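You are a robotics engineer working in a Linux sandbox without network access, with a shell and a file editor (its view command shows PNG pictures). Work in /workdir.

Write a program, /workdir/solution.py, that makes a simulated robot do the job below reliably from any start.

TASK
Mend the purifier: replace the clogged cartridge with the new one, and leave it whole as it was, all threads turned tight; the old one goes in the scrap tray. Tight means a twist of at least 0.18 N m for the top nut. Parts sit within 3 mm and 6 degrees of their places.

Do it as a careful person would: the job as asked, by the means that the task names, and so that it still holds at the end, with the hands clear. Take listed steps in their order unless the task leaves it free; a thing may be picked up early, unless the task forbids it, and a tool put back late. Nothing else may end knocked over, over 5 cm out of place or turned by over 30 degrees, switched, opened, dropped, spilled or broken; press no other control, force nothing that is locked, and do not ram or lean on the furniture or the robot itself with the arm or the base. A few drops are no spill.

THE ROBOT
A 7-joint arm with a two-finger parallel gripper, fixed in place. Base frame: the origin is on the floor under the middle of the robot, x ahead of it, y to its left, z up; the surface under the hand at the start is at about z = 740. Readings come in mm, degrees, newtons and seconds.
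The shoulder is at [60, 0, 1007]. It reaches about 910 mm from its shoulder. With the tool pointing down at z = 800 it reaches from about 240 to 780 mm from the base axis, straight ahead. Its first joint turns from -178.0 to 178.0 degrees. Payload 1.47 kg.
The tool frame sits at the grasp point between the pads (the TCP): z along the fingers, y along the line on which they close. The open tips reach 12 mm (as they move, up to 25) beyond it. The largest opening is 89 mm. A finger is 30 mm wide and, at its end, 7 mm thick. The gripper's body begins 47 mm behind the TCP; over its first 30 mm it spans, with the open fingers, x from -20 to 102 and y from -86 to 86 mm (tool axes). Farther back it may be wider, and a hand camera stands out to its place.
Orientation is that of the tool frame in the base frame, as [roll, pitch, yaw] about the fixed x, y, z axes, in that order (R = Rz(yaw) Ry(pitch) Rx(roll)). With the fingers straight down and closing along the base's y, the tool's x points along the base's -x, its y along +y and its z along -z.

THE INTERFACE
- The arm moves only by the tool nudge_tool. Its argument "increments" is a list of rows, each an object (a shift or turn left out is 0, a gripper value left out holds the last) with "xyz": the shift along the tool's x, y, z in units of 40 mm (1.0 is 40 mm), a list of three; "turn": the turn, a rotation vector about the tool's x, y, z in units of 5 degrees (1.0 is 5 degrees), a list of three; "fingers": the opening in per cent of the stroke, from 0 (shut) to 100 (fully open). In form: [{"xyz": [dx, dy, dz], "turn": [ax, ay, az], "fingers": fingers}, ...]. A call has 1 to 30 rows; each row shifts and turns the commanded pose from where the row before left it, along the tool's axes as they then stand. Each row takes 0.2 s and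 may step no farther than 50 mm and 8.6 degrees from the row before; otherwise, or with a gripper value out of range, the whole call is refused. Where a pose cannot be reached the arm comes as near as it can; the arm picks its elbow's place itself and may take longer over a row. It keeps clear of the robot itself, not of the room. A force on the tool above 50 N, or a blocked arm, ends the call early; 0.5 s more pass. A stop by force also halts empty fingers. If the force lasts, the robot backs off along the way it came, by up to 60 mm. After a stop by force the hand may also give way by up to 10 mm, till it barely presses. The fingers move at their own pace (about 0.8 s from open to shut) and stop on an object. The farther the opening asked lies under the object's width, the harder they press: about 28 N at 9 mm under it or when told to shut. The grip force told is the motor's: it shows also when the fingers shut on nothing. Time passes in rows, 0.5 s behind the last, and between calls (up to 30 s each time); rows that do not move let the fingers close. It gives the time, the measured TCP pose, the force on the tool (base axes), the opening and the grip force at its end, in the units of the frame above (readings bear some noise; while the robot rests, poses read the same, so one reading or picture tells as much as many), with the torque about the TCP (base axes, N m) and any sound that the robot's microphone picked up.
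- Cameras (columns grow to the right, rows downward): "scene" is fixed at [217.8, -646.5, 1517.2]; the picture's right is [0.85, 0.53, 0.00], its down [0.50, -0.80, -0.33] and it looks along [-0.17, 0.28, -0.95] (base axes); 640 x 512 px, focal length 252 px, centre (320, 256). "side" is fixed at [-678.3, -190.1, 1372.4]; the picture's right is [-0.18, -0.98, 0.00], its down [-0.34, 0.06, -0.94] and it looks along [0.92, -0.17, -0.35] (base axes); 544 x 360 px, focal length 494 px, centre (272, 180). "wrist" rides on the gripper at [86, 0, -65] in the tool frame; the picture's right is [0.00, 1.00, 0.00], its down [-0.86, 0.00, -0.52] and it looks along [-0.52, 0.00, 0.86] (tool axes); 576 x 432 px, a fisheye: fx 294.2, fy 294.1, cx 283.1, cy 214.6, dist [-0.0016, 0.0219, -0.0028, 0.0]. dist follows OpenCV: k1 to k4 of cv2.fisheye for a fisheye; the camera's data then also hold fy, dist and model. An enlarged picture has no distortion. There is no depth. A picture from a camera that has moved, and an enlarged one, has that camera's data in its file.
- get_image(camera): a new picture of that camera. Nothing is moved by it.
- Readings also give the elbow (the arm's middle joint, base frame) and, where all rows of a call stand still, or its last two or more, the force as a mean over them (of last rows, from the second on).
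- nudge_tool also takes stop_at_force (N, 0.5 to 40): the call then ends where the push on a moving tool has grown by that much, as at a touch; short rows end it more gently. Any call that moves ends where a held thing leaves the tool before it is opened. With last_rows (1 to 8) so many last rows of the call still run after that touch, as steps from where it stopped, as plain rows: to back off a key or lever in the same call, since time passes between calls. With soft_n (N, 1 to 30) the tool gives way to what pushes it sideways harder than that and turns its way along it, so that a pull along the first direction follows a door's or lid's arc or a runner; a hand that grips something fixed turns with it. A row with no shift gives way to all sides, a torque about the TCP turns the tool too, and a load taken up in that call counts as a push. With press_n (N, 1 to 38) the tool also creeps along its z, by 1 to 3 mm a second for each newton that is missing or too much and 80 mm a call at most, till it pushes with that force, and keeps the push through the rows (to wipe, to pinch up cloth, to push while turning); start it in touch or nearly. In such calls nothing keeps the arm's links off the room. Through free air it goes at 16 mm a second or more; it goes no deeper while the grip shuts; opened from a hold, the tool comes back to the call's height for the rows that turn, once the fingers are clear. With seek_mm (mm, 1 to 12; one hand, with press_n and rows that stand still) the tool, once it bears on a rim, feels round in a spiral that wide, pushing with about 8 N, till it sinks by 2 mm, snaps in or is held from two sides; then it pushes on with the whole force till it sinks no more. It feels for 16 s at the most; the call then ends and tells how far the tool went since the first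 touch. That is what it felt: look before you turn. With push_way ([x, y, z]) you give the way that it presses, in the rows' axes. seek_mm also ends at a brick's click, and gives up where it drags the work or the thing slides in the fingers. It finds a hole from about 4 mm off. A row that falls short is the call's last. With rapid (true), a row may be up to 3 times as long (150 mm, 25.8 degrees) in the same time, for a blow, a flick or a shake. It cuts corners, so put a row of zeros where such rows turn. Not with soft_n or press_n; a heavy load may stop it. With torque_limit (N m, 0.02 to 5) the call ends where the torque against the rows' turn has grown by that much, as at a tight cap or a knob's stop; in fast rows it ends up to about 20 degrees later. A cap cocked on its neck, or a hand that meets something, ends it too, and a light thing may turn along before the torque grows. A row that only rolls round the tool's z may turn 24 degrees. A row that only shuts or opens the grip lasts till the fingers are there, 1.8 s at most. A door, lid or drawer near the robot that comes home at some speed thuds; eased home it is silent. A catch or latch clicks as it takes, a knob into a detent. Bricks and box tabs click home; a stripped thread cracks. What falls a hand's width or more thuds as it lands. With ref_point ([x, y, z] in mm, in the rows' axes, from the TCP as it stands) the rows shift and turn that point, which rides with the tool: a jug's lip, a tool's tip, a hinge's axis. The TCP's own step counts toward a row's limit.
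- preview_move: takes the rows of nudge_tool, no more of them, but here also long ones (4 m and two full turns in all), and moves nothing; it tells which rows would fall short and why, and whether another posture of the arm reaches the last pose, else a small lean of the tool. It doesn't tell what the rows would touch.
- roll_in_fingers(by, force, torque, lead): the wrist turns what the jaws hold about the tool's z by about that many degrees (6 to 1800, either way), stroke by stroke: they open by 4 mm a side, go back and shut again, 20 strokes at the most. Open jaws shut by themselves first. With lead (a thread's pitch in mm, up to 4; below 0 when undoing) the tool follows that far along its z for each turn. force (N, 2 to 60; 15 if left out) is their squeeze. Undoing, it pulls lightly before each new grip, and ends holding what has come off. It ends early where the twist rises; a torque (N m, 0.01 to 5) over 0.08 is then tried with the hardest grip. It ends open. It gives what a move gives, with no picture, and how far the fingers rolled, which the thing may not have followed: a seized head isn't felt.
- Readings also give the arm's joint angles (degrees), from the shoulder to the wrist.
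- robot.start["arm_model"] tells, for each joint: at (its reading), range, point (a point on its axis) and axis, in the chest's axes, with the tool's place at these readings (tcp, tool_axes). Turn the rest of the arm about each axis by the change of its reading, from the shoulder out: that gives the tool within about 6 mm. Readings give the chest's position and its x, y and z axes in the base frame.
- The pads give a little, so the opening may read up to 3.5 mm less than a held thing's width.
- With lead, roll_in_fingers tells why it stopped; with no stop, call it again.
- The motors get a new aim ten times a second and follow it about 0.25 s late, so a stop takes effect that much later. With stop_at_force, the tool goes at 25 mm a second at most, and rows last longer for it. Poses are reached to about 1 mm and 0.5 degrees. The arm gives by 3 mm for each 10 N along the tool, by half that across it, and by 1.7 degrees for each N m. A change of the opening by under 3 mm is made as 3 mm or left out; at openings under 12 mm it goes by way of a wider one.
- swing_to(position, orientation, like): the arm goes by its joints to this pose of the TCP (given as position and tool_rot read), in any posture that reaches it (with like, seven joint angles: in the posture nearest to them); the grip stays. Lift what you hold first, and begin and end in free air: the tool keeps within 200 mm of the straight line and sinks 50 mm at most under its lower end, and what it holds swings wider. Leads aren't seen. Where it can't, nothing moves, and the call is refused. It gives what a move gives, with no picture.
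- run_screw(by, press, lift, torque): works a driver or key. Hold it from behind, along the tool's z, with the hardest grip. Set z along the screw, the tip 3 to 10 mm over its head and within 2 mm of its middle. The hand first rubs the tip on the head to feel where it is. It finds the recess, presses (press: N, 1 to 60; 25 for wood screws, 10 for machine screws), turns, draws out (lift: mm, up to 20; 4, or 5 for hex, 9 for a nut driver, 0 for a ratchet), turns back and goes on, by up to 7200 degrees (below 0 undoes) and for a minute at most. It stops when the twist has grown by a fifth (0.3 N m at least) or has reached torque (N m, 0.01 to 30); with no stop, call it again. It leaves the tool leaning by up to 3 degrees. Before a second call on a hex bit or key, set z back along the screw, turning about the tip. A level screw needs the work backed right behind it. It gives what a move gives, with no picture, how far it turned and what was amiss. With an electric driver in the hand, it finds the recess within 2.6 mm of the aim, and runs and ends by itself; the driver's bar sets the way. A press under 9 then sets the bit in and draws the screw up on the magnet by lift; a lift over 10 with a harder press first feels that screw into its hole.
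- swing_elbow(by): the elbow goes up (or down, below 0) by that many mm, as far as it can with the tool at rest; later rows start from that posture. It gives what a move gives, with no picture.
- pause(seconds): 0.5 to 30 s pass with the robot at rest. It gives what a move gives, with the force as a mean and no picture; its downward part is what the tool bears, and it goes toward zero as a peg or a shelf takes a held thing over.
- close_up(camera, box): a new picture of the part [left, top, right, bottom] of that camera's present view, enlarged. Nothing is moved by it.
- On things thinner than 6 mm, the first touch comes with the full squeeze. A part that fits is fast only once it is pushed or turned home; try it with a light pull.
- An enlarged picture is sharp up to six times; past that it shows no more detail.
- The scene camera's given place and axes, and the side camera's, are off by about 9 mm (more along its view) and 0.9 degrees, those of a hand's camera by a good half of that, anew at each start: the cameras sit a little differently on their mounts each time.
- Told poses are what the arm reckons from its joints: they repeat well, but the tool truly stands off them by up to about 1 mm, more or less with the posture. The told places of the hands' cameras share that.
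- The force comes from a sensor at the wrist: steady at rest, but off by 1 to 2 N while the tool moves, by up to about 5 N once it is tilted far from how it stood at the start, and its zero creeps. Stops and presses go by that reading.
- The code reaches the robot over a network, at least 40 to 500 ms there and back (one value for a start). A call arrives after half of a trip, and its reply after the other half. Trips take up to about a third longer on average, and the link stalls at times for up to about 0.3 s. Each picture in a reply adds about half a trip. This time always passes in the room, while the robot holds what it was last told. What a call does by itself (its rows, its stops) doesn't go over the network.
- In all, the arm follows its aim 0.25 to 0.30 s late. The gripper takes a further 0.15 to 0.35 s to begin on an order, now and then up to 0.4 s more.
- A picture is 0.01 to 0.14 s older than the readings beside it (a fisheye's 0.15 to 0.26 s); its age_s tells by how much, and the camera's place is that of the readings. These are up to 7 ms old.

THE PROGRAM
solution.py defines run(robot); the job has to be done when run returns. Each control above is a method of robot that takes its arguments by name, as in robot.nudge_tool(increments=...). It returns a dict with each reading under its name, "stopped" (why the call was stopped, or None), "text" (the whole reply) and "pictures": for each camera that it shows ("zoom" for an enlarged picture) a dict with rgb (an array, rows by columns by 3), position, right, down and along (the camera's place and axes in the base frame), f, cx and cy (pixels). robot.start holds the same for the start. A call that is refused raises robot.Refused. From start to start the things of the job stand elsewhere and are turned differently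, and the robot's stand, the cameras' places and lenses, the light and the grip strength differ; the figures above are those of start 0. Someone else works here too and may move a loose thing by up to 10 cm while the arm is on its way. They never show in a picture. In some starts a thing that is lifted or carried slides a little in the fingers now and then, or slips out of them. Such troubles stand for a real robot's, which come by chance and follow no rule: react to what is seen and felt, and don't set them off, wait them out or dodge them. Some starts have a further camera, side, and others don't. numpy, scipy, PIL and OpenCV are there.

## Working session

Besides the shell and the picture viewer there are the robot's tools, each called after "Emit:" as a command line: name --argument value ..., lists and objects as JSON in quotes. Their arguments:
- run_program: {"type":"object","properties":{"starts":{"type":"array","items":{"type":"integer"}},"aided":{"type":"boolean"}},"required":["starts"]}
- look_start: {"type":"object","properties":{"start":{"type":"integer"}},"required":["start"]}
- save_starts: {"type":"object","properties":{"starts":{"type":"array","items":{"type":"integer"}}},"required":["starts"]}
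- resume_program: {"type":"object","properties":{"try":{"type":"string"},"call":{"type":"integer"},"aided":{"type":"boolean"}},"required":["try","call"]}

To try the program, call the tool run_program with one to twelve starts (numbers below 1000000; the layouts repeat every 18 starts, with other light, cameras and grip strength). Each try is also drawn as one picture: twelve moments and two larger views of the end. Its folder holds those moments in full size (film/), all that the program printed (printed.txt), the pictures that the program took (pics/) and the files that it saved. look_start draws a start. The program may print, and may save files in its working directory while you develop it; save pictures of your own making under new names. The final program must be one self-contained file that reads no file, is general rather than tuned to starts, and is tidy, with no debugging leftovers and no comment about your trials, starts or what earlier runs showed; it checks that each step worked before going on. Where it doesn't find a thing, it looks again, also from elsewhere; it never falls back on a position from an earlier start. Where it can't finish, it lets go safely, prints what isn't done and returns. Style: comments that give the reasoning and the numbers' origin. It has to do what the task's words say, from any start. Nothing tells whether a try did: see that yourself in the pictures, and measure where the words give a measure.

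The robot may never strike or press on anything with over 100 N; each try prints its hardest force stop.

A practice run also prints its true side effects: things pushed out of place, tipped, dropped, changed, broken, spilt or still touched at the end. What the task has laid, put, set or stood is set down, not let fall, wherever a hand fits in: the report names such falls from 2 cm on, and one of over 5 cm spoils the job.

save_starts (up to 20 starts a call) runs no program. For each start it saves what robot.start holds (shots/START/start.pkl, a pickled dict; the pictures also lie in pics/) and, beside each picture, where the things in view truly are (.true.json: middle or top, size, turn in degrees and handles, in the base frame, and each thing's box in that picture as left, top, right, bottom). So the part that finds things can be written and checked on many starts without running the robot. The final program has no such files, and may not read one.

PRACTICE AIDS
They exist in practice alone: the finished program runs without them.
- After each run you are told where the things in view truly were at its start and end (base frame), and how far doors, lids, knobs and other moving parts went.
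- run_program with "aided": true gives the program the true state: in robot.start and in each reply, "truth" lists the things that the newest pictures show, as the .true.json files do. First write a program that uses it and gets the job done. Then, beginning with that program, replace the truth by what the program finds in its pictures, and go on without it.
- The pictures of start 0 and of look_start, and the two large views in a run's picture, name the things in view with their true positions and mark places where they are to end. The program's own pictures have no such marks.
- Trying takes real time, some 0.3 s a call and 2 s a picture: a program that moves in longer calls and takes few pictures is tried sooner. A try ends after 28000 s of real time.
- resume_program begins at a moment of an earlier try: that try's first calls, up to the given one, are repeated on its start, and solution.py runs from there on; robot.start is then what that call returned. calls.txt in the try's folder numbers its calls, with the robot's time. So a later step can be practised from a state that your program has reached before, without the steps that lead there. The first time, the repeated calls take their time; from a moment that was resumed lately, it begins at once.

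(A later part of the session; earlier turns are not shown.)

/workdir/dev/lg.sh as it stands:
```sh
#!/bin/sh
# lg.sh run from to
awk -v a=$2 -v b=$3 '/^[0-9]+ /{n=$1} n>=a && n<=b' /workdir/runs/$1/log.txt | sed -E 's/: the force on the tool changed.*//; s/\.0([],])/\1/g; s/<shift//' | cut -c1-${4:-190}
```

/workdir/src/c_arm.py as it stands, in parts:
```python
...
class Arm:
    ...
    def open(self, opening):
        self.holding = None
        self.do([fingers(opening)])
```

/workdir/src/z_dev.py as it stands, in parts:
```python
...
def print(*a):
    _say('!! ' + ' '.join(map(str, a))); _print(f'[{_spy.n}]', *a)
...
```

```bash
cd /workdir; grep -h calibrate runs/013_start4/log.txt runs/013_start15/log.txt; echo 4; dev/lg.sh 013_start4 164 190 | sed -E 's/(new c|press|clogg|scrap|leafl) \[[^]]*\]?;? ?//g'; echo 15;  dev/lg.sh 013_start15 64 69; dev/lg.sh 013_start15 174 191 | sed -E 's/(new c|press|clogg|scrap|leafl) \[[^]]*\]?;? ?//g'; python3 - <<'E'
import pickle
st,c=pickle.load(open('runs/013_start13/calls.pkl','rb')); print(c[15][2]['text'])
st,c=pickle.load(open('runs/013_start2/calls.pkl','rb'))
for x in c:
    if x[0]=='roll_in_fingers': print(x[2]['text'], [k for k in x[2]])
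E
```

```text
  calibrate [658.7  99.6 739.6] 0.74 [-1.94, -1.67, 7.12, 0.24, -0.03, -0.5]
  calibrate [607.6 394.9 739.3] 0.75 [0.4, -2.31, -3.61, -0.28, 0.18, 0.31]
4
164 t=327.9 feel<thread_on p=[659.5, 100.3, 911.8] F=[0.2, -0.1, 1.5] w=39.3 stopped in row 15
  seat housing 0.29
165 t=329.5 open<release<thread_on p=[659.6, 100.3, 911.8] F=[0.6, 0, 1.3] w=55.6  
166 t=331.3 move<release<thread_on p=[658.9, 100.4, 957.1] F=[0.8, -0.2, 1.1] w=55.6  
167 t=333.4 move<travel<look_down<search<locate p=[498.1, 146.3, 998.9] F=[0.7, -0.1, 1.1] w=55.6  
168 get_image wide<look_down<search<locate<take filte [659, 101, 836]; top n [539, 160, 750]; scra
  find [540.4 158.8 741.6] 0.96
169 t=336.8 move<travel<take p=[540.3, 159.3, 811.2] F=[0.5, 0.1, 0.6] w=51.5  
170 close_up zoom<take filte [659, 101, 836]; top n [539, 160, 750]; leafl 
  find [539.  159.4 738.7] 0.58
171 t=338.7 move<settle<take p=[539.3, 159.4, 796.3] F=[0.5, 0.2, 0.6] w=51.5  
172 t=341.6 feel<take p=[539.2, 159.2, 766.1] F=[0.4, 0.2, 0.6] w=51.5  
173 t=343.7 close<grip<take p=[539.2, 159.2, 766.1] F=[0.5, 0.2, 0.8] w=34.8  
174 t=346.3 feel<lift<take p=[539, 159.3, 776.1] F=[0.5, 0.2, 0] w=34.8  
175 t=348.8 move<travel<carry<thread_on p=[586.4, 87.1, 947.7] F=[0.4, 0.1, 0.3] w=34.8  
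176 close_up zoom<thread_on filte [659, 101, 836]; top n [586, 87, 932]; sc
  find [659.9  99.8 739.3] 0.68
177 close_up zoom<check_hold<thread_on filte [659, 101, 836]; top n [586, 87, 932]; 
  hold top nut: same d=[-1.6  0.7  1.4] tip=0.0 m=0.54 | moved d=[ 2.4  0.8 -0.9] tip=4.0 m=0.60
178 t=351.4 move<thread_on p=[662, 100.2, 942.5] F=[0.5, 0.2, 0.1] w=34.8  
179 t=353.9 roll<thread_on p=[662.1, 100.8, 942.7] F=[0.3, 0, 0.1] w=34.8  
180 t=355.3 move<settle<thread_on p=[662, 100.9, 942.4] F=[0.3, 0.1, 0.1] w=34.8  
181 t=357.5 feel<thread_on p=[661.7, 101.1, 936.9] F=[0.6, 0.3, 0.9] w=34.8 stopped in row 8
  seat top nut 3.80
!! top nut: the top nut did not go down over the rod
182 t=362.9 move<travel<carry<thread_on p=[588, 87.8, 946.7] F=[0.4, 0.1, 0.1] w=34.8  
183 close_up zoom<thread_on filte [659, 101, 836]; top n [588, 88, 931]; sc
  find [659.8 100.1 739.6] 0.68
184 close_up zoom<check_hold<thread_on filte [659, 101, 836]; top n [588, 88, 931]; 
  hold top nut: same d=[-1.7  0.5  0.9] tip=0.0 m=0.56 | moved d=[ 1.7  0.4 -1. ] tip=2.5 m=0.57
185 t=365.5 move<thread_on p=[661.7, 101.4, 942.8] F=[0.4, -0.1, 0.3] w=34.8  
186 t=368.0 roll<thread_on p=[662.6, 101.4, 942.7] F=[0.5, -0.2, 0.3] w=34.8  
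187 t=369.4 move<settle<thread_on p=[661.1, 100.6, 943.9] F=[0.4, -0.1, 0.3] w=34.8  
188 t=370.8 move<settle<thread_on p=[661.9, 101.5, 942.6] F=[0.4, -0.1, 0.3] w=34.8  
189 t=373.0 feel<thread_on p=[661.9, 101.4, 937] F=[-0.1, -0.2, 1.3] w=34.8 stopped in row 7
  seat top nut 3.90
!! top nut: the top nut did not go down over the rod
190 t=378.4 move<travel<carry<thread_on p=[588.3, 88.5, 946.8] F=[0.4, 0, 0.4] w=34.8  
15
64 t=154.3 move<settle<take p=[607.7, 394.9, 940.8] F=[-0.1, -0.2, 0.2] w=56.0  
65 t=157.8 feel<take p=[607.6, 394.6, 911.1] F=[-0.3, -0.3, 0.4] w=56.0  
66 t=159.6 close<grip<take p=[607.6, 394.6, 911.3] F=[-0.3, -0.4, 0.4] w=39.2  
67 t=162.3 feel<lift<take p=[607.6, 394.3, 920.6] F=[-0.3, -0.3, -1.1] w=39.2  
68 t=164.0 move<lift<take p=[607.4, 395, 996.9] F=[-0.5, 0, 0] w=0.0 stopped in row 4: the held thing left the tool; the commanded pose is now the measured one 
!! housing: it slipped out of the fingers
69 t=166.2 open p=[607.6, 395.1, 997.2] F=[-0.4, 0, 0.2] w=88.5  
174 t=384.2 move<release<thread_on p=[607.5, 395.4, 956.3] F=[-0.4, -0.1, 0.4] w=56.5  
175 t=386.6 move<travel<look_down<search<locate p=[439.1, 367.4, 999.1] F=[-0.1, 0.1, 0.4] w=56.5  
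176 get_image wide<look_down<search<locate<take filte [606, 394, 836]; top n [468, 396, 750]; scra
  find [469.3 396.5 740.9] 1.00
177 t=390.4 move<travel<take p=[469.1, 397.6, 811.1] F=[-0.2, 0.4, 0.2] w=51.2  
178 close_up zoom<take filte [606, 394, 836]; top n [468, 396, 750]; leafl 
  find [469.8 397.3 740.1] 0.55
179 t=392.6 move<settle<take p=[470.4, 397.2, 795.8] F=[-0.4, 0.3, 0] w=51.2  
180 t=394.2 move<settle<take p=[469.6, 397.7, 796.1] F=[-0.5, 0.1, 0] w=51.2  
181 t=397.3 feel<take p=[470, 396.7, 765.8] F=[-0.1, 0.1, 0.3] w=51.2  
182 t=399.5 close<grip<take p=[470.1, 396.5, 766] F=[-0.3, -0.4, 0.2] w=35.2  
183 t=402.3 feel<lift<take p=[469.7, 397, 775.5] F=[-0.4, 0.1, 0] w=35.2  
184 t=405.0 move<travel<carry<thread_on p=[547.1, 351.2, 947.5] F=[-0.3, 0.2, 0.2] w=35.2  
185 close_up zoom<thread_on filte [606, 394, 836]; top n [545, 350, 932] T1; 
  find [607.1 395.  739.2] 0.82
186 close_up zoom<check_hold<thread_on filte [606, 394, 836]; top n [545, 350, 931] T1; 
  hold top nut: same d=[-1.2 -0.6 -0.3] tip=0.0 m=0.51 | moved d=[ 0.1 -0.6 -1.1] tip=2.4 m=0.58
187 t=408.6 move<thread_on p=[606.5, 393.9, 943] F=[-0.3, -0.1, -0.2] w=35.2  
188 t=411.4 roll<thread_on p=[606.7, 394.1, 943.1] F=[-0.1, -0.1, 0.3] w=35.2  
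189 t=413.0 move<settle<thread_on p=[607.8, 395.1, 942.7] F=[-0.1, -0.1, 0] w=35.2  
190 t=415.4 feel<thread_on p=[608.5, 394.8, 936.9] F=[-0.9, 0, 1.1] w=35.2 stopped in row 7
  seat top nut 3.90
!! top nut: the top nut did not go down over the rod
191 t=421.1 move<travel<carry<thread_on p=[546.5, 350.9, 947.2] F=[-0.3, 0.1, 0] w=35.2  
time_s: 27.1
position: [464.3, -536.1, 927.1]
tool_rot: [179.8, -0.2, 97.0]
ft_force: [0.6, 1.2, -1.6]
moment: [0.05, 0.07, 0.0]
width: 35.6
finger_force: 27.8
joint angles: [-66.1, 47.3, 24.5, 57.7, -17.9, 78.4, -142.2]
elbow: [180.1, -218.0, 1171.0]
joints allow a turn about the tool's z of: [340.0, -40.0]
chest position: [-0.0, -0.0, 1007.1]
chest axes: [[1.0, 0.0, 0.0], [0.0, 1.0, 0.0], [0.0, 0.0, 1.0]]
stopped in row 4: the force on the tool changed by as much as was asked; the commanded pose now lies on the row's line, as far along as the tool got
time_s: 433.5
position: [657.8, -49.6, 924.9]
tool_rot: [179.8, 0.3, 10.0]
ft_force: [0.1, -0.1, 0.4]
mean force: [0.18, 0.09, 0.45]
moment: [0.0, 0.02, 0.0]
width: 52.1
finger_force: 0.1
joint angles: [-6.9, 27.3, 2.8, 87.2, -1.8, 65.8, -13.6]
elbow: [240.0, -18.9, 1243.0]
chest position: [0.0, -0.0, 1007.0]
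chest axes: [[1.0, 0.0, 0.0], [0.0, 1.0, 0.0], [0.0, 0.0, 1.0]]
fingers rolled: 541.0
strokes: 5
stopped: the twist at the wrist rose to the torque asked for ['stopped', 'text', 'time_s', 'position', 'tool_rot', 'ft_force', 'mean force', 'moment', 'width', 'finger_force', 'joint angles', 'elbow', 'chest position', 'chest axes', 'fingers rolled', 'strokes', 'truth', 'pictures']
```

```bash
cd /workdir && wc -l src/*.py && cat src/a_base.py
```

```text
  178 src/a_base.py
  306 src/b_vision.py
  155 src/c_arm.py
  476 src/d_job.py
   58 src/z_dev.py
 1173 total
"""Mend the purifier: swap its clogged cartridge for the new one.

The purifier is a stack on an upright rod: cartridge, pressure plate, housing and a top nut,
which is the only threaded part. The program takes the stack apart, stands the old cartridge in
the scrap tray, builds the stack up again with the new one and tightens the nut.

Things are found with the hand camera, by their colours and outlines, anew before each grip and
each release. Lengths are in mm, angles in degrees and forces in newtons. A part's place is that
of its foot, the middle of its underside.
"""
import math
from collections import namedtuple

import cv2
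import numpy as np
from scipy import ndimage
from scipy.spatial.transform import Rotation

UP = np.array([0.0, 0.0, 1.0])
UPRIGHT = np.eye(3)
SHOULDER = np.array([60.0, 0.0, 0.0])   # the first joint's axis, from the robot's data
TABLE_Z = 740.0                         # as given; the pictures refine it


class Mishap(Exception):
    """A step did not work, but may at another attempt."""


class Stuck(Exception):
    """The job cannot go on."""


# ------------------------------------------------------------------------------------ geometry

def unit(vector):
    return vector / np.linalg.norm(vector, axis=-1, keepdims=True)


def turned(vector):
    """The rotation matrix of a rotation vector in degrees."""
    return cv2.Rodrigues(np.radians(np.asarray(vector, float)))[0]


def turn_of(matrix):
    return Rotation.from_matrix(matrix).as_rotvec(degrees=True)


def heading(azimuth):
    return np.array([math.cos(math.radians(azimuth)), math.sin(math.radians(azimuth)), 0.0])


def azimuth_of(point):
    """The direction in which the arm reaches out to a point."""
    return math.degrees(math.atan2(point[1] - SHOULDER[1], point[0] - SHOULDER[0]))


def at_height(point, z):
    return np.array([point[0], point[1], z], float)


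def short_of(point, distance):
    """The point moved toward the robot."""
    return point - distance * heading(azimuth_of(point))


def apart(a, b):
    """The distance as seen from above."""
    return np.linalg.norm(a[..., :2] - b[..., :2], axis=-1)


def ring(radius, z, count):
    angle = (np.arange(count) + 0.5) * 2 * np.pi / count
    return np.c_[radius * np.cos(angle), radius * np.sin(angle), np.full(count, float(z))]


def lattice(step, *spans):
    """Points at most a step apart that fill the box with these (low, high) spans."""
    ticks = [np.linspace(low, high, math.ceil((high - low) / step) + 1) for low, high in spans]
    return np.stack(np.meshgrid(*ticks, indexing="ij"), -1).reshape(-1, len(spans))


def square(reach, step):
    return lattice(step, (-reach, reach), (-reach, reach), (0, 0))


def hand_axes(azimuth, lean=0.0, roll=0.0):
    """Tool axes with the fingers down, their tips leaning ahead and the camera on the far side.

    With the camera there, the last joint is in the middle of its range.
    """
    return Rotation.from_euler("ZYZ", [azimuth, 180 - lean, 180 + roll], degrees=True).as_matrix()


def tip_reach(opening):
    """How far the finger tips pass the TCP. They swing on links: 12 mm when open, 25 at most."""
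    return math.sqrt(55 ** 2 - (opening / 2 - 9) ** 2) - 30


def hand_points(opening):
    """Points that fill the hand, in tool axes, after the given measures of fingers and body."""
    half = opening / 2
    boxes = (((-15, 15), (half, half + 10), (-10, 25)),     # finger ends
             ((-15, 15), (half, half + 25), (-47, -10)),    # fingers
             ((-20, 20), (0, half + 42), (-77, -47)),       # their links
             ((40, 102), (0, 25), (-90, -47)),              # camera
             ((-40, 40), (0, 65), (-170, -77)))             # body
    side = np.vstack([lattice(12, *box) for box in boxes])
    return np.vstack([side, side * [1, -1, 1]])


# -------------------------------------------------------------------------------------- things

# A colour is told by log(red / green) and log(blue / green), less the same of the table top.
# That cancels the light's and the camera's cast. The values are measured on the things.
GREEN, RED, BLUE, BROWN, PALE, DARK = 1, 2, 4, 8, 16, 32
GREY = PALE | DARK
HUES = {GREEN: (0, 0), RED: (1.09, 0.05), BLUE: (-0.15, 0.44), BROWN: (0.40, -0.24),
        GREY: (0.23, 0.12)}

# Every part is round. Its shape holds, with heights above its foot and as measured in pictures:
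#   solids: the opaque cylinders (radius, bottom, top)
#   rims:   the circles that show as edges (radius, height)
#   faces:  circles on which its colour shows from above (radius, height, colour)
#   screens: cylinders of other things that may hide it
Shape = namedtuple("Shape", "solids rims faces screens", defaults=[()])


def cartridge_shape(colour):
    return Shape(((24.9, 0, 74),), ((24.9, 76), (13.3, 76), (11.3, 74), (24.9, 0)),
                 ((16, 76, colour), (22, 76, colour)))


PLATE = Shape(((24, 0, 4), (13, 4, 20)), ((24, 4), (13, 4), (13, 20), (4.65, 20)),
              ((9, 20, BLUE), (20, 4, BLUE)))
HOUSING = Shape(((36, 104, 110), (20, 110, 128)), ((36, 104), (36, 110), (20, 110), (20, 128)),
                ((13, 128, PALE), (31, 110, PALE)))     # the tube under this cap is clear
NUT = Shape(((17.6, 4, 19.2),), ((17.6, 4), (17.6, 19.2)), ((6, 19.2, DARK), (13, 19.2, DARK)))
ROD_TOP = 171
ROD = Shape(((31.4, 32, 36), (4, 36, ROD_TOP - 1)), ((31.4, 36), (2.95, ROD_TOP)),
            ((24, 40, DARK),))                          # with its black seat; foot on the table
BASE_SPANS, BASE_TOP = ((-55, 125), (-55, 55)), 32      # from the rod: toward the tap, and across
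TAP_SPANS = ((95, 150), (22, 22))                       # its arch is as high as the rod
TRAY_SIZE, TRAY_FLOOR, TRAY_RIM = (112, 132), 4, 24     # outside measures


class Part:
    """A loose part, and what is known of its whereabouts."""

    def __init__(self, name, shape, seat, grip, width, lean):
        self.name, self.shape = name, shape
        self.seat = seat        # the foot's height over the table in the whole purifier
        self.grip = grip        # the TCP's height over the foot
        self.width = width      # the width that the fingers close on
        self.lean = lean
        self.radius = max(radius for radius, _ in shape.rims)
        self.height = max(z for _, z in shape.rims)
        self.foot, self.axes = None, UPRIGHT


def stacked(parts):
    """The shape of the rod with these parts on it."""
    def raised(part):
        return Shape([(r, low + part.seat, top + part.seat) for r, low, top in part.shape.solids],
                     [(r, z + part.seat) for r, z in part.shape.rims],
                     [(r, z + part.seat, colour) for r, z, colour in part.shape.faces])

    shapes = [ROD] + [raised(part) for part in parts]
    if any(part.shape is HOUSING for part in parts):
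        # What lies in the housing shows only dimly, and the nut hides the rod's tip.
        tip = [] if parts[-1].shape is NUT else [Shape(ROD.solids[1:], ROD.rims[1:], ())]
        shapes = tip + shapes[3:]
    faces = list(shapes[-1].faces)
    if parts and parts[-1].shape is NUT:
        faces += shapes[-2].faces[1:]
    return Shape(sum((list(shape.solids) for shape in shapes), []),
                 sum((list(shape.rims) for shape in shapes), []), faces)
```

```bash
cd /workdir && cat src/b_vision.py
```

```text
# ------------------------------------------------------------------------------------ pictures

def tones(rgb):
    """The two colour ratios and the brightness, as logarithms. The 4 damps the grain in black."""
    red, green, blue = np.moveaxis(np.log(rgb + 4.0), -1, 0)
    return np.stack([red - green, blue - green, (red + green + blue) / 3], -1)


def table_tone(picture):
    """The tone of the table top, which is the one large green thing in the room."""
    tone = tones(cv2.blur(picture["rgb"], (5, 5)))[::4, ::4].reshape(-1, 3)
    green = tone[(tone[:, 0] < -0.05) & (tone[:, 1] < -0.1) & (tone[:, 2] > 3.5)]
    return np.median(green, 0) if len(green) > 200 else None


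class View:
    """A picture with its camera's geometry.

    mount corrects the camera's told place: three shifts and three turns in its own axes.
    hand is the TCP, the tool's axes and the opening, where the fingers are in the picture.
    """

    def __init__(self, picture, tone, mount=np.zeros(6), hand=None):
        self.picture, self.tone, self.hand = picture, tone, hand
        self.size = np.array(picture["rgb"].shape[1::-1])
        self.focal = np.array([picture["f"], picture.get("fy", picture["f"])])
        self.centre = np.array([picture["cx"], picture["cy"]]) - 0.5    # as an array index
        self.dist = picture["dist"] if picture.get("model") == "fisheye" else None
        self.blurred, self.classes = {}, None
        self.remount(mount)

    def remount(self, mount):
        told = np.array([self.picture[key] for key in ("right", "down", "along")], float).T
        self.eye = self.picture["position"] + told @ mount[:3]
        self.axes = told @ turned(mount[3:])

    def project(self, points):
        local = (points - self.eye) @ self.axes
        if self.dist is None:
            return local[..., :2] / np.maximum(local[..., 2:], 1e-3) * self.focal + self.centre
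        off = np.maximum(np.linalg.norm(local[..., :2], axis=-1, keepdims=True), 1e-9)
        angle = np.arctan2(off, local[..., 2:])
        bent = angle * (1 + sum(k * angle ** (2 * i + 2) for i, k in enumerate(self.dist)))
        return local[..., :2] / off * bent * self.focal + self.centre

    def scale(self, point):
        """Pixels to the mm at a point."""
        return self.focal[0] / np.linalg.norm(point - self.eye)

    def inside(self, pixels):
        return ((pixels > 2) & (pixels < self.size - 3)).all(-1)

    def behind_fingers(self, points):
        """Whether the line of sight passes through the box round either finger."""
        hidden = np.zeros(points.shape[:-1], bool)
        if self.hand is None:
            return hidden
        tcp, axes, opening = self.hand
        eye = (self.eye - tcp) @ axes
        way = (points - tcp) @ axes - eye + 1e-9
        for side in (-1, 1):
            a = (np.array([-17, side * (opening / 2 - 1.5), -90]) - eye) / way
            b = (np.array([17, side * (opening / 2 + 24), tip_reach(opening) + 2]) - eye) / way
            hidden |= np.minimum(a, b).max(-1) < np.minimum(np.maximum(a, b).min(-1), 1.0)
        return hidden

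    def smooth(self, blur):
        if blur not in self.blurred:
            rgb = self.picture["rgb"].astype(np.float32)
            self.blurred[blur] = cv2.GaussianBlur(rgb, (0, 0), blur)
        return self.blurred[blur]

    def rgb_at(self, pixels, blur=0.7):
        """Interpolated colours for a table (rows by columns) of pixel places."""
        return cv2.remap(self.smooth(blur), pixels.astype(np.float32), None, cv2.INTER_LINEAR,
                         borderMode=cv2.BORDER_REPLICATE)

    def colour_at(self, points):
        """The colour that shows at each point, or 0 where the point is out of sight."""
        if self.classes is None:
            tone = tones(self.smooth(1.0)) - self.tone
            misses = [np.linalg.norm(tone[..., :2] - hue, axis=-1) for hue in HUES.values()]
            self.classes = np.array(list(HUES))[np.argmin(misses, 0)]
            # White in the hand's shadow is about as bright as black under the lamp, so the
            # greys from two thirds of the table's brightness up to the whole count as both.
            self.classes[tone[..., 2] > 0] &= ~DARK
            self.classes[tone[..., 2] < -0.45] &= ~PALE
        pixels = self.project(points)
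        index = np.clip(np.rint(pixels), 0, self.size - 1).astype(int)
        seen = self.inside(pixels) & ~self.behind_fingers(points)
        return self.classes[index[..., 1], index[..., 0]] * seen


def outline(view, shape, foot, axes, count=48):
    """The edges of a shape that a view shows: points in the shape's axes, pixels and normals."""
    eye = (view.eye - foot) @ axes
    points = [ring(radius, z, count) for radius, z in shape.rims]
    tangents = [np.cross(UP, ring(1, 0, count))] * len(points)
    far = math.hypot(eye[0], eye[1])
    for radius, low, top in shape.solids:
        if far > 1.05 * radius and top - low > 10:
            heights = np.arange(low + 3, top - 2, 4.0)
            for side in (-1, 1):
                graze = math.atan2(eye[1], eye[0]) + side * math.acos(radius / far)
                points.append(radius * heading(math.degrees(graze)) + np.outer(heights, UP))
                tangents.append(np.tile(UP, (len(heights), 1)))
    points, tangents = np.vstack(points), np.vstack(tangents)

    way = eye - points + 1e-9
    world = foot + points @ axes.T
    pixels = view.project(world)
    seen = view.inside(pixels) & ~view.behind_fingers(world)
    a, b = (way[:, :2] ** 2).sum(1), (way[:, :2] * points[:, :2]).sum(1)
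    for radius, low, top in (*shape.solids, *shape.screens):
        # Each solid is shrunk by 0.1 mm, so that it doesn't hide its own rims.
        root = np.sqrt(np.maximum(b ** 2 - a * ((points[:, :2] ** 2).sum(1) - (radius - 0.1) ** 2), 0))
        ends = (np.array([[low + 0.1], [top - 0.1]]) - points[:, 2]) / way[:, 2]
        enter = np.maximum(np.maximum((-b - root) / a, ends.min(0)), 0)
        seen &= enter >= np.minimum((-b + root) / a, ends.max(0))
    along = unit(view.project(world + 0.1 * tangents @ axes.T) - pixels + 1e-12)
    return points[seen], pixels[seen], along[seen, ::-1] * [1, -1]


def nearest_edges(view, pixels, normals, reach):
    """For each outline point the best edge along its normal, and a weight from 0 to 1."""
    steps = np.arange(-reach - 1, reach + 1.1, 0.5)
    line = pixels[:, None] + steps[:, None] * normals[:, None]
    along = (normals[:, ::-1] * [1, -1])[:, None]
    profile = sum(view.rgb_at(line + side * along) for side in (-2, 0, 2)) / 3
    slope = np.linalg.norm(profile[:, 2:] - profile[:, :-2], axis=-1)
    before, here, after = slope[:, :-2], slope[:, 1:-1], slope[:, 2:]
    steps = steps[2:-2]
    merit = np.sqrt(here) * (here >= before) * (here > after) * np.exp(-0.8 * (steps / reach) ** 2)
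    best = np.arange(len(pixels)), merit.argmax(1)
    a, b, c = before[best], here[best], after[best]
    shift = steps[best[1]] + 0.25 * np.clip((a - c) / np.minimum(a - 2 * b + c, -1e-6), -1, 1)
    # An edge counts fully from about 8 % of the brightness a pixel; grain makes up to 2 %.
    contrast = b / (np.linalg.norm(profile.mean(1), axis=-1) + 30)
    weight = np.clip((contrast - 0.015) / 0.05, 0, 1) * (merit[best] > 0)
    return pixels + shift[:, None] * normals, weight


def adjust(misfit, weight, start, tolerance):
    """Least squares that disregards misfits far beyond the tolerance.

    The unknowns are in units of their expected spread, and are drawn to 0 accordingly.
    """
    x, size = np.array(start, float), len(start)
    for _ in range(5):
        residual = misfit(x)
        slopes = np.array([(misfit(x + 1e-3 * e) - residual) / 1e-3 for e in np.eye(size)])
        weighted = slopes * weight / (1 + (residual / tolerance) ** 2)
        x -= np.linalg.solve(weighted @ slopes.T + np.eye(size), weighted @ residual + x)
    return x


def slide(view, shape, foot, axes, shifts):
    """Of the shifts of a shape, the one that lays its outline on the strongest edges."""
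    points, _, normals = outline(view, shape, foot, axes, 32)
    if len(points) < 8:
        return 0.0, foot
    blur = max(1, round(0.7 * view.scale(foot + axes @ points.mean(0))))
    pixels = view.project(foot + points @ axes.T + shifts[:, None])
    across = blur * normals
    step = view.rgb_at(pixels + across, blur) - view.rgb_at(pixels - across, blur)
    # The root and the cap keep a few bright edges from outvoting many faint ones.
    score = (np.sqrt(np.minimum(np.linalg.norm(step, axis=-1), 60)) * view.inside(pixels)).mean(1)
    return score.max(), foot + shifts[score.argmax()]


Sighting = namedtuple("Sighting", "foot axes merit")


def fit(view, shape, foot, axes, spread, frame=UPRIGHT):
    """Refine a pose by the edges in a view. The merit is the share of the outline found.

    spread tells how far the pose may be off, along and about the frame's axes.
    """
    top = max(z for _, z in shape.rims) * UP

    def posed(x):
        motion = x * spread
        new = turned(frame @ motion[3:]) @ axes
        return foot + axes @ top + frame @ motion[:3] - new @ top, new

    def misfit(x):
        new_foot, new_axes = posed(x)
        return ((view.project(new_foot + points @ new_axes.T) - edges) * normals).sum(1)

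    x = np.zeros(6)
    scale = view.scale(foot + axes @ top)
    for reach in (2 + scale, 2 + scale / 3, 2):
        points, pixels, normals = outline(view, shape, *posed(x))
        if len(points) < 24:
            return Sighting(foot, axes, 0.0)
        edges, weight = nearest_edges(view, pixels, normals, reach)
        # Neighbouring points err alike, so all of them together count as 60 of their own.
        x = adjust(misfit, weight * 60 / len(points), x, reach / 3)
    found = np.minimum(2 * weight, 1) * (np.abs(misfit(x)) < 0.8 + scale / 8)
    return Sighting(*posed(x), found.mean())


def colour_match(view, shape, feet):
    """For upright shapes at these feet, the share of their faces that shows the right colour."""
    shares = []
    for radius, z, colour in shape.faces:
        shown = view.colour_at(feet[:, None] + ring(radius, z, 8))
        shares.append((shown & colour > 0).sum(1) / np.maximum((shown > 0).sum(1), 6))
    return np.mean(shares, 0)


def find(view, shape, around, reach, least=0.5):
    """The best sighting of an upright shape with its foot near a point, or None."""
    feet = around + square(reach, 4)
    match = colour_match(view, shape, feet)
    feet, match = feet[match > 0.6], match[match > 0.6]
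    # A thing stands out where its colour ends beyond its widest rim; the leaflet's paper doesn't.
    radius, z = max(shape.rims)
    beyond = view.colour_at(feet[:, None] + ring(radius + 6, z, 12))
    match += 0.5 * (beyond & shape.faces[-1][2] == 0).mean(1)
    best = None
    for _ in range(12):
        if not len(feet):
            break
        guess = feet[match.argmax()]
        _, foot = slide(view, shape, guess, UPRIGHT, square(10, 1))
        seen = fit(view, shape, foot, UPRIGHT, (5, 5, 2, 0, 0, 0))
        seen = seen._replace(merit=seen.merit * colour_match(view, shape, seen.foot[None])[0])
        if seen.merit >= least and (best is None or seen.merit > best.merit):
            best = seen
        others = apart(feet, guess) > 12
        feet, match = feet[others], match[others]
    return best


def calibrate(views, shape, foot):
    """The camera's mount and the foot of one upright shape, from views all round it."""
    spread = np.array([10, 10, 10, 5, 5, 5, 0.5, 0.5, 0.5])     # the mount's as given

    def locate(x, view):
        view.remount((x * spread)[3:])
        return foot + (x * spread)[:3]

    # Where the shape seems to stand in each view by itself gives a first estimate.
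    top = max(z for _, z in shape.rims) * UP
    seeming = []
    for view in views:
        _, guess = slide(view, shape, locate(np.zeros(9), view), UPRIGHT,
                         lattice(1.5, (-14, 14), (-14, 14), (-9, 9)))
        seen = fit(view, shape, guess, UPRIGHT, (5, 5, 5, 0, 0, 0))
        seeming.append((seen.foot + top - view.eye) @ view.axes)

    def offsets(x):
        return np.concatenate([(locate(x, view) + top - view.eye) @ view.axes - place
                               for view, place in zip(views, seeming)])

    def misfit(x):
        return np.concatenate([((view.project(locate(x, view) + points) - edges) * normals).sum(1)
                               for view, points, normals, edges, _ in found])

    x = adjust(offsets, 1.0, adjust(offsets, 1.0, np.zeros(9), 20), 2)
    for reach in (8, 5, 3, 2):
        found = []
        for view in views:
            points, pixels, normals = outline(view, shape, locate(x, view), UPRIGHT)
            if len(points):
                found.append((view, points, normals, *nearest_edges(view, pixels, normals, reach)))
        weight = np.concatenate([entry[-1] for entry in found])
        x = adjust(misfit, weight, x, reach / 3)
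    merit = (np.minimum(2 * weight, 1) * (np.abs(misfit(x)) < 1.5)).mean()
    return Sighting(foot + (x * spread)[:3], UPRIGHT, merit), (x * spread)[3:]


def patches(view, colour, around, reach, step):
    """The connected patches of a colour on the level of a point, the largest first."""
    cells = around + square(reach, step)
    side = round(math.sqrt(len(cells)))
    labels, _ = ndimage.label((view.colour_at(cells) & colour > 0).reshape(side, side))
    sizes = np.bincount(labels.ravel())[1:]
    return [cells[labels.ravel() == 1 + k] for k in np.argsort(-sizes)[:8]]


def find_tray(view, around, reach):
    """The middle of the red tray's floor, where the whole of its rim is in view, or None."""
    for patch in patches(view, RED, around + TRAY_RIM * UP, reach, 3):
        middle, size, _ = cv2.minAreaRect(patch[:, :2].astype(np.float32))
        # Seen aslant, its near wall adds to the size.
        if np.abs(np.sort(size) - TRAY_SIZE).max() < 20:
            return at_height(middle, around[2] + TRAY_FLOOR)
    return None


def base_axes(view, rod):
    """The purifier's axes, x toward the tap: those that lay its base's edge between grey and green."""
    def border(margin):
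        points = lattice(10, *[(low - margin, high + margin) for low, high in BASE_SPANS])
        edge = ((points == points.min(0)) | (points == points.max(0))).any(1)
        return np.c_[points[edge], np.full(edge.sum(), BASE_TOP)]

    def match(axes):
        inner, outer = (view.colour_at(rod + border(margin) @ axes.T) for margin in (-8, 12))
        return (inner & GREY > 0).mean() + (outer == GREEN).mean()

    return max((turned(yaw * UP) for yaw in range(0, 360, 3)), key=match)
```

```bash
cd /workdir && cat src/c_arm.py && cat src/z_dev.py && cat mk.sh && cat dev/lg.sh && cat dev/replay.py
```

```text
# ----------------------------------------------------------------------------------------- arm

class Kinematics:
    """The arm's model, to tell beforehand which poses it reaches."""

    def __init__(self, start):
        model = start["arm_model"]
        self.rest, self.limits = np.array(model["at"], float), np.array(model["range"], float)
        chest = np.array(start["chest position"], float)
        self.points, self.tcp = chest + model["point"], chest + model["tcp"]
        self.joint_axes = unit(np.array(model["axis"], float))
        self.tool_axes = np.array(model["tool_axes"], float).T

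    def forward(self, angles):
        turn, shift, points, axes = np.eye(3), np.zeros(3), [], []
        for point, axis, change in zip(self.points, self.joint_axes, angles - self.rest):
            points.append(turn @ point + shift)
            axes.append(turn @ axis)
            joint = turned(axes[-1] * change)
            turn, shift = joint @ turn, joint @ (shift - points[-1]) + points[-1]
        return turn @ self.tcp + shift, turn @ self.tool_axes, np.array(points), np.array(axes)

    def posture(self, tcp, axes):
        """Joint angles with the elbow up that give this pose, or None."""
        angles = np.array([azimuth_of(tcp), 10, 0, 70, 0, 60, 0], float)
        ease = np.array([1, 1, 0.3, 1, 1, 1, 1])    # the third joint would tip the elbow sideways
        for _ in range(60):
            place, turn, points, joints = self.forward(angles)
            # A turn is weighed by the way it makes at 300 mm, about the length of the hand.
            miss = np.r_[tcp - place, 300 * np.radians(turn_of(axes @ turn.T))]
            if np.linalg.norm(miss) < 0.2:
                return angles
            slopes = np.r_[np.cross(joints, place - points).T, 300 * joints.T] * ease
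            change = np.degrees(slopes.T @ np.linalg.solve(slopes @ slopes.T + 100 * np.eye(6), miss))
            change *= ease * min(1, 15 / np.abs(change).max())
            angles = np.clip(angles + change, *self.limits.T)
        return None

    def reaches(self, tcp, axes):
        return self.posture(tcp, axes) is not None

    def nearest(self, tcp, axes):
        """The point itself, or the nearest one toward or from the robot that the arm reaches."""
        way = 1 if apart(tcp, SHOULDER) > 500 else -1
        for back in range(0, 300, 6):
            if self.reaches(short_of(tcp, way * back), axes):
                return short_of(tcp, way * back)
        raise Mishap("the place is out of reach")


def fingers(opening):
    """A row that sets the opening, given in mm of the stroke of 88.7."""
    return {"fingers": float(np.clip(opening / 0.887, 0, 100))}


def rolls(angle):
    """Rows that roll the tool about its z, by the 24 degrees that such a row may turn."""
    count = math.ceil(abs(angle) / 24)
    return [{"turn": [0.0, 0.0, angle / count / 5]}] * count


def rows_between(start, end, step=45.0):
    """Rows along the straight way between two poses, within the limits of 50 mm and 8.6 degrees."""
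    shift, turn = end[0] - start[0], turn_of(start[1].T @ end[1])
    count = max(1, math.ceil(np.linalg.norm(shift) / step), math.ceil(np.linalg.norm(turn) / 8))
    return [{"xyz": (shift @ start[1] @ turned(turn * i / count) / count / 40).tolist(),
             "turn": (turn / count / 5).tolist()} for i in range(count)]


REST = [{}, {}]     # the arm follows 0.3 s late, and a picture is up to 0.26 s old


class Arm:
    """Moves in the base frame. Each move starts from the measured pose, so errors don't add up."""

    def __init__(self, robot):
        self.robot = robot
        self.model = Kinematics(robot.start)
        self.holding = None     # the width of the thing in the fingers
        self.note(robot.start)

    def note(self, reply):
        self.reply = reply
        self.tcp = np.array(reply["position"], float)
        self.axes = Rotation.from_euler("xyz", reply["tool_rot"], degrees=True).as_matrix()
        self.opening = reply["width"]
        self.push = reply["ft_force"][2]

    def do(self, rows, **options):
        """Run rows, and tell whether they ran to their end."""
        for first in range(0, len(rows), 30):
            self.note(self.robot.nudge_tool(increments=rows[first:first + 30], **options))
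            # The pads give by up to 3.5 mm; fingers that are closer than that have lost the thing.
            if self.holding and self.opening < self.holding - 5:
                self.holding = None
                raise Mishap("it slipped out of the fingers")
            if self.reply["stopped"]:
                return False
        return True

    def move(self, *poses, opening=None, step=45.0):
        """Go through free air, by way of these poses."""
        rows = []
        for start, end in zip(((self.tcp, self.axes),) + poses, poses):
            rows += rows_between(start, end, step)
        if opening is not None:
            rows[0].update(fingers(opening))
        if not self.do(rows + REST):
            raise Mishap(f"a move was cut short: {self.reply['stopped']}")

    def settle(self, tcp, axes):
        """Go to a pose closely. The joints stick by some 0.5 mm, so a correction may be needed."""
        for _ in range(4):
            self.move((tcp, axes))
            if apart(self.tcp, tcp) < 0.5:
                return

    def feel(self, tcp, force, gentle=12.0):
        """Go straight toward a point till something is touched. Tell whether nothing was.

        The first and last stretch go in short rows, since a stop takes effect 0.3 s late.
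        """
        before, way = self.push, tcp - self.tcp
        ends = way * min(0.5, gentle / max(np.linalg.norm(way), 1e-6))
        marks = [(point, self.axes) for point in (self.tcp, self.tcp + ends, tcp - ends, tcp)]
        rows = [row for start, end, step in zip(marks, marks[1:], (2, 45, 2))
                for row in rows_between(start, end, step)]
        done = self.do(rows + REST, stop_at_force=force)
        # A touch in the very last row is not reported as a stop, but shows in the readings.
        return done and np.linalg.norm(self.tcp - tcp) < 2.5 and abs(self.push - before) < force

    def roll(self, angle):
        if not self.do(rolls(angle) + REST):
            raise Mishap(f"a roll was cut short: {self.reply['stopped']}")

    def swing(self, tcp, axes):
        """Go by the joints to a pose high over the table, and into the elbow-up posture."""
        tcp = self.model.nearest(tcp, axes)
        self.note(self.robot.swing_to(
            position=tcp.tolist(), like=self.model.posture(tcp, axes).tolist(),
            orientation=Rotation.from_matrix(axes).as_euler("xyz", degrees=True).tolist()))
        self.do(REST)

    def close(self, width):
        """Shut the fingers, and tell whether they hold something of this width."""
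        self.do([fingers(0)])
        if abs(self.opening - width) < 3:
            self.holding = self.opening
        return self.holding is not None

    def open(self, opening):
        self.holding = None
        self.do([fingers(opening)])




# ======== development harness (not part of the final program)
import pickle, time, traceback
np.set_printoptions(precision=1, suppress=True, linewidth=200)
_run = run
_out = []
def log(tag, *a):
    if tag == 'hold':
        name, same, moved, foot, axes, arm = a
        f = lambda s: f"d={(s.foot + s.axes[:,2]*0 - foot) @ arm.axes} tip={turn_of(s.axes @ axes.T) @ arm.axes[:,1]:.1f} m={s.merit:.2f}"
        _say(f"  hold {name}: same {f(same)} | moved {f(moved)}")
    elif tag == 'lost':
        pass
    else:
        _say('  ' + tag + ' ' + ' '.join(f'{x:.2f}' if isinstance(x, float) else str(x) for x in a))
def _say(s):
    _out.append(s)
_print = print
def print(*a):
    _say('!! ' + ' '.join(map(str, a))); _print(f'[{_spy.n}]', *a)
class _Spy:
    def __init__(s, robot):
        s.robot = robot; s.start = robot.start; s.Refused = robot.Refused; s.calls = []; s.n = 0; s.t0 = time.time()
    def __getattr__(s, name):
        def call(**kw):
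            r = getattr(s.robot, name)(**kw); s.n += 1
            import sys
            who = []; f = sys._getframe(1)
            while f and len(who) < 5:
                if f.f_code.co_name not in ('do', '<lambda>', 'view', 'mend', 'run'): who.append(f.f_code.co_name)
                if f.f_code.co_name == 'mend': break
                f = f.f_back
            s.calls.append((name, kw, {k: v for k, v in r.items()}, who))
            if 'position' in r and name not in ('get_image', 'close_up'):
                _say(f"{s.n} t={r['time_s']} {'<'.join(who)} p={r['position']} F={r['ft_force']} w={r['width']} {(r['stopped'] or '')[:110]} {r.get('sound') or ''}{' OOR' if 'out of reach' in r['text'] else ''}")
            else:
                _say(f"{s.n} {name} {'<'.join(who)} " + '; '.join(f"{t['name'][:5]} {t.get('centre', t.get('top'))}{' T%s' % t['tilt'] if t.get('tilt') else ''}" for t in r.get('truth', []) if t['name'] != 'purifier base'))
            return r
        return call
def _traced(fn, show):
    def g(*a, **k):
        r = fn(*a, **k); _say('  ' + fn.__name__ + ' ' + show(r)); return r
    return g
find = _traced(find, lambda r: 'None' if r is None else f'{r.foot} {r.merit:.2f}')
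find_tray = _traced(find_tray, str)
calibrate = _traced(calibrate, lambda r: f'{r[0].foot} {r[0].merit:.2f} {np.round(r[1], 2).tolist()}')
def run(robot):
    global _spy
    _spy = _Spy(robot)
    try:
        _run(_spy)
    except Exception:
        print(traceback.format_exc(limit=-2))
    finally:
        open('log.txt', 'w').write('\n'.join(_out) + '\n')
        pickle.dump((robot.start, _spy.calls), open('calls.pkl', 'wb'))
        _print(f'calls {_spy.n}, real {time.time() - _spy.t0:.0f} s')
#!/bin/sh
# mk.sh dev|final
cd /workdir
if [ "$1" = final ]; then cat src/a_base.py src/b_vision.py src/c_arm.py src/d_job.py | grep -v '^ *log(' > solution.py
else cat src/a_base.py src/b_vision.py src/c_arm.py src/d_job.py src/z_dev.py $2 > solution.py; fi
python3 -m py_compile solution.py && wc -l solution.py
#!/bin/sh
# lg.sh run from to
awk -v a=$2 -v b=$3 '/^[0-9]+ /{n=$1} n>=a && n<=b' /workdir/runs/$1/log.txt | sed -E 's/: the force on the tool changed.*//; s/\.0([],])/\1/g; s/<shift//' | cut -c1-${4:-190}
# replay.py run : feed the recorded replies to the present solution, as long as the kinds of call agree
import sys,pickle; sys.path.insert(0,'/workdir')
import os; os.chdir('/tmp')
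import solution as S
start,calls=pickle.load(open(f'/workdir/runs/{sys.argv[1]}/calls.pkl','rb'))
class End(BaseException): pass
class R:
    class Refused(Exception): pass
    def __init__(s): s.start=start; s.i=0
    def __getattr__(s,name):
        def call(**kw):
            if s.i>=len(calls) or calls[s.i][0]!=name: raise End(f'{s.i} {name} {str(kw)[:200]}')
            s.i+=1; return calls[s.i-1][2]
        return call
try: S.run(R())
except End as e: print('END',e)
```

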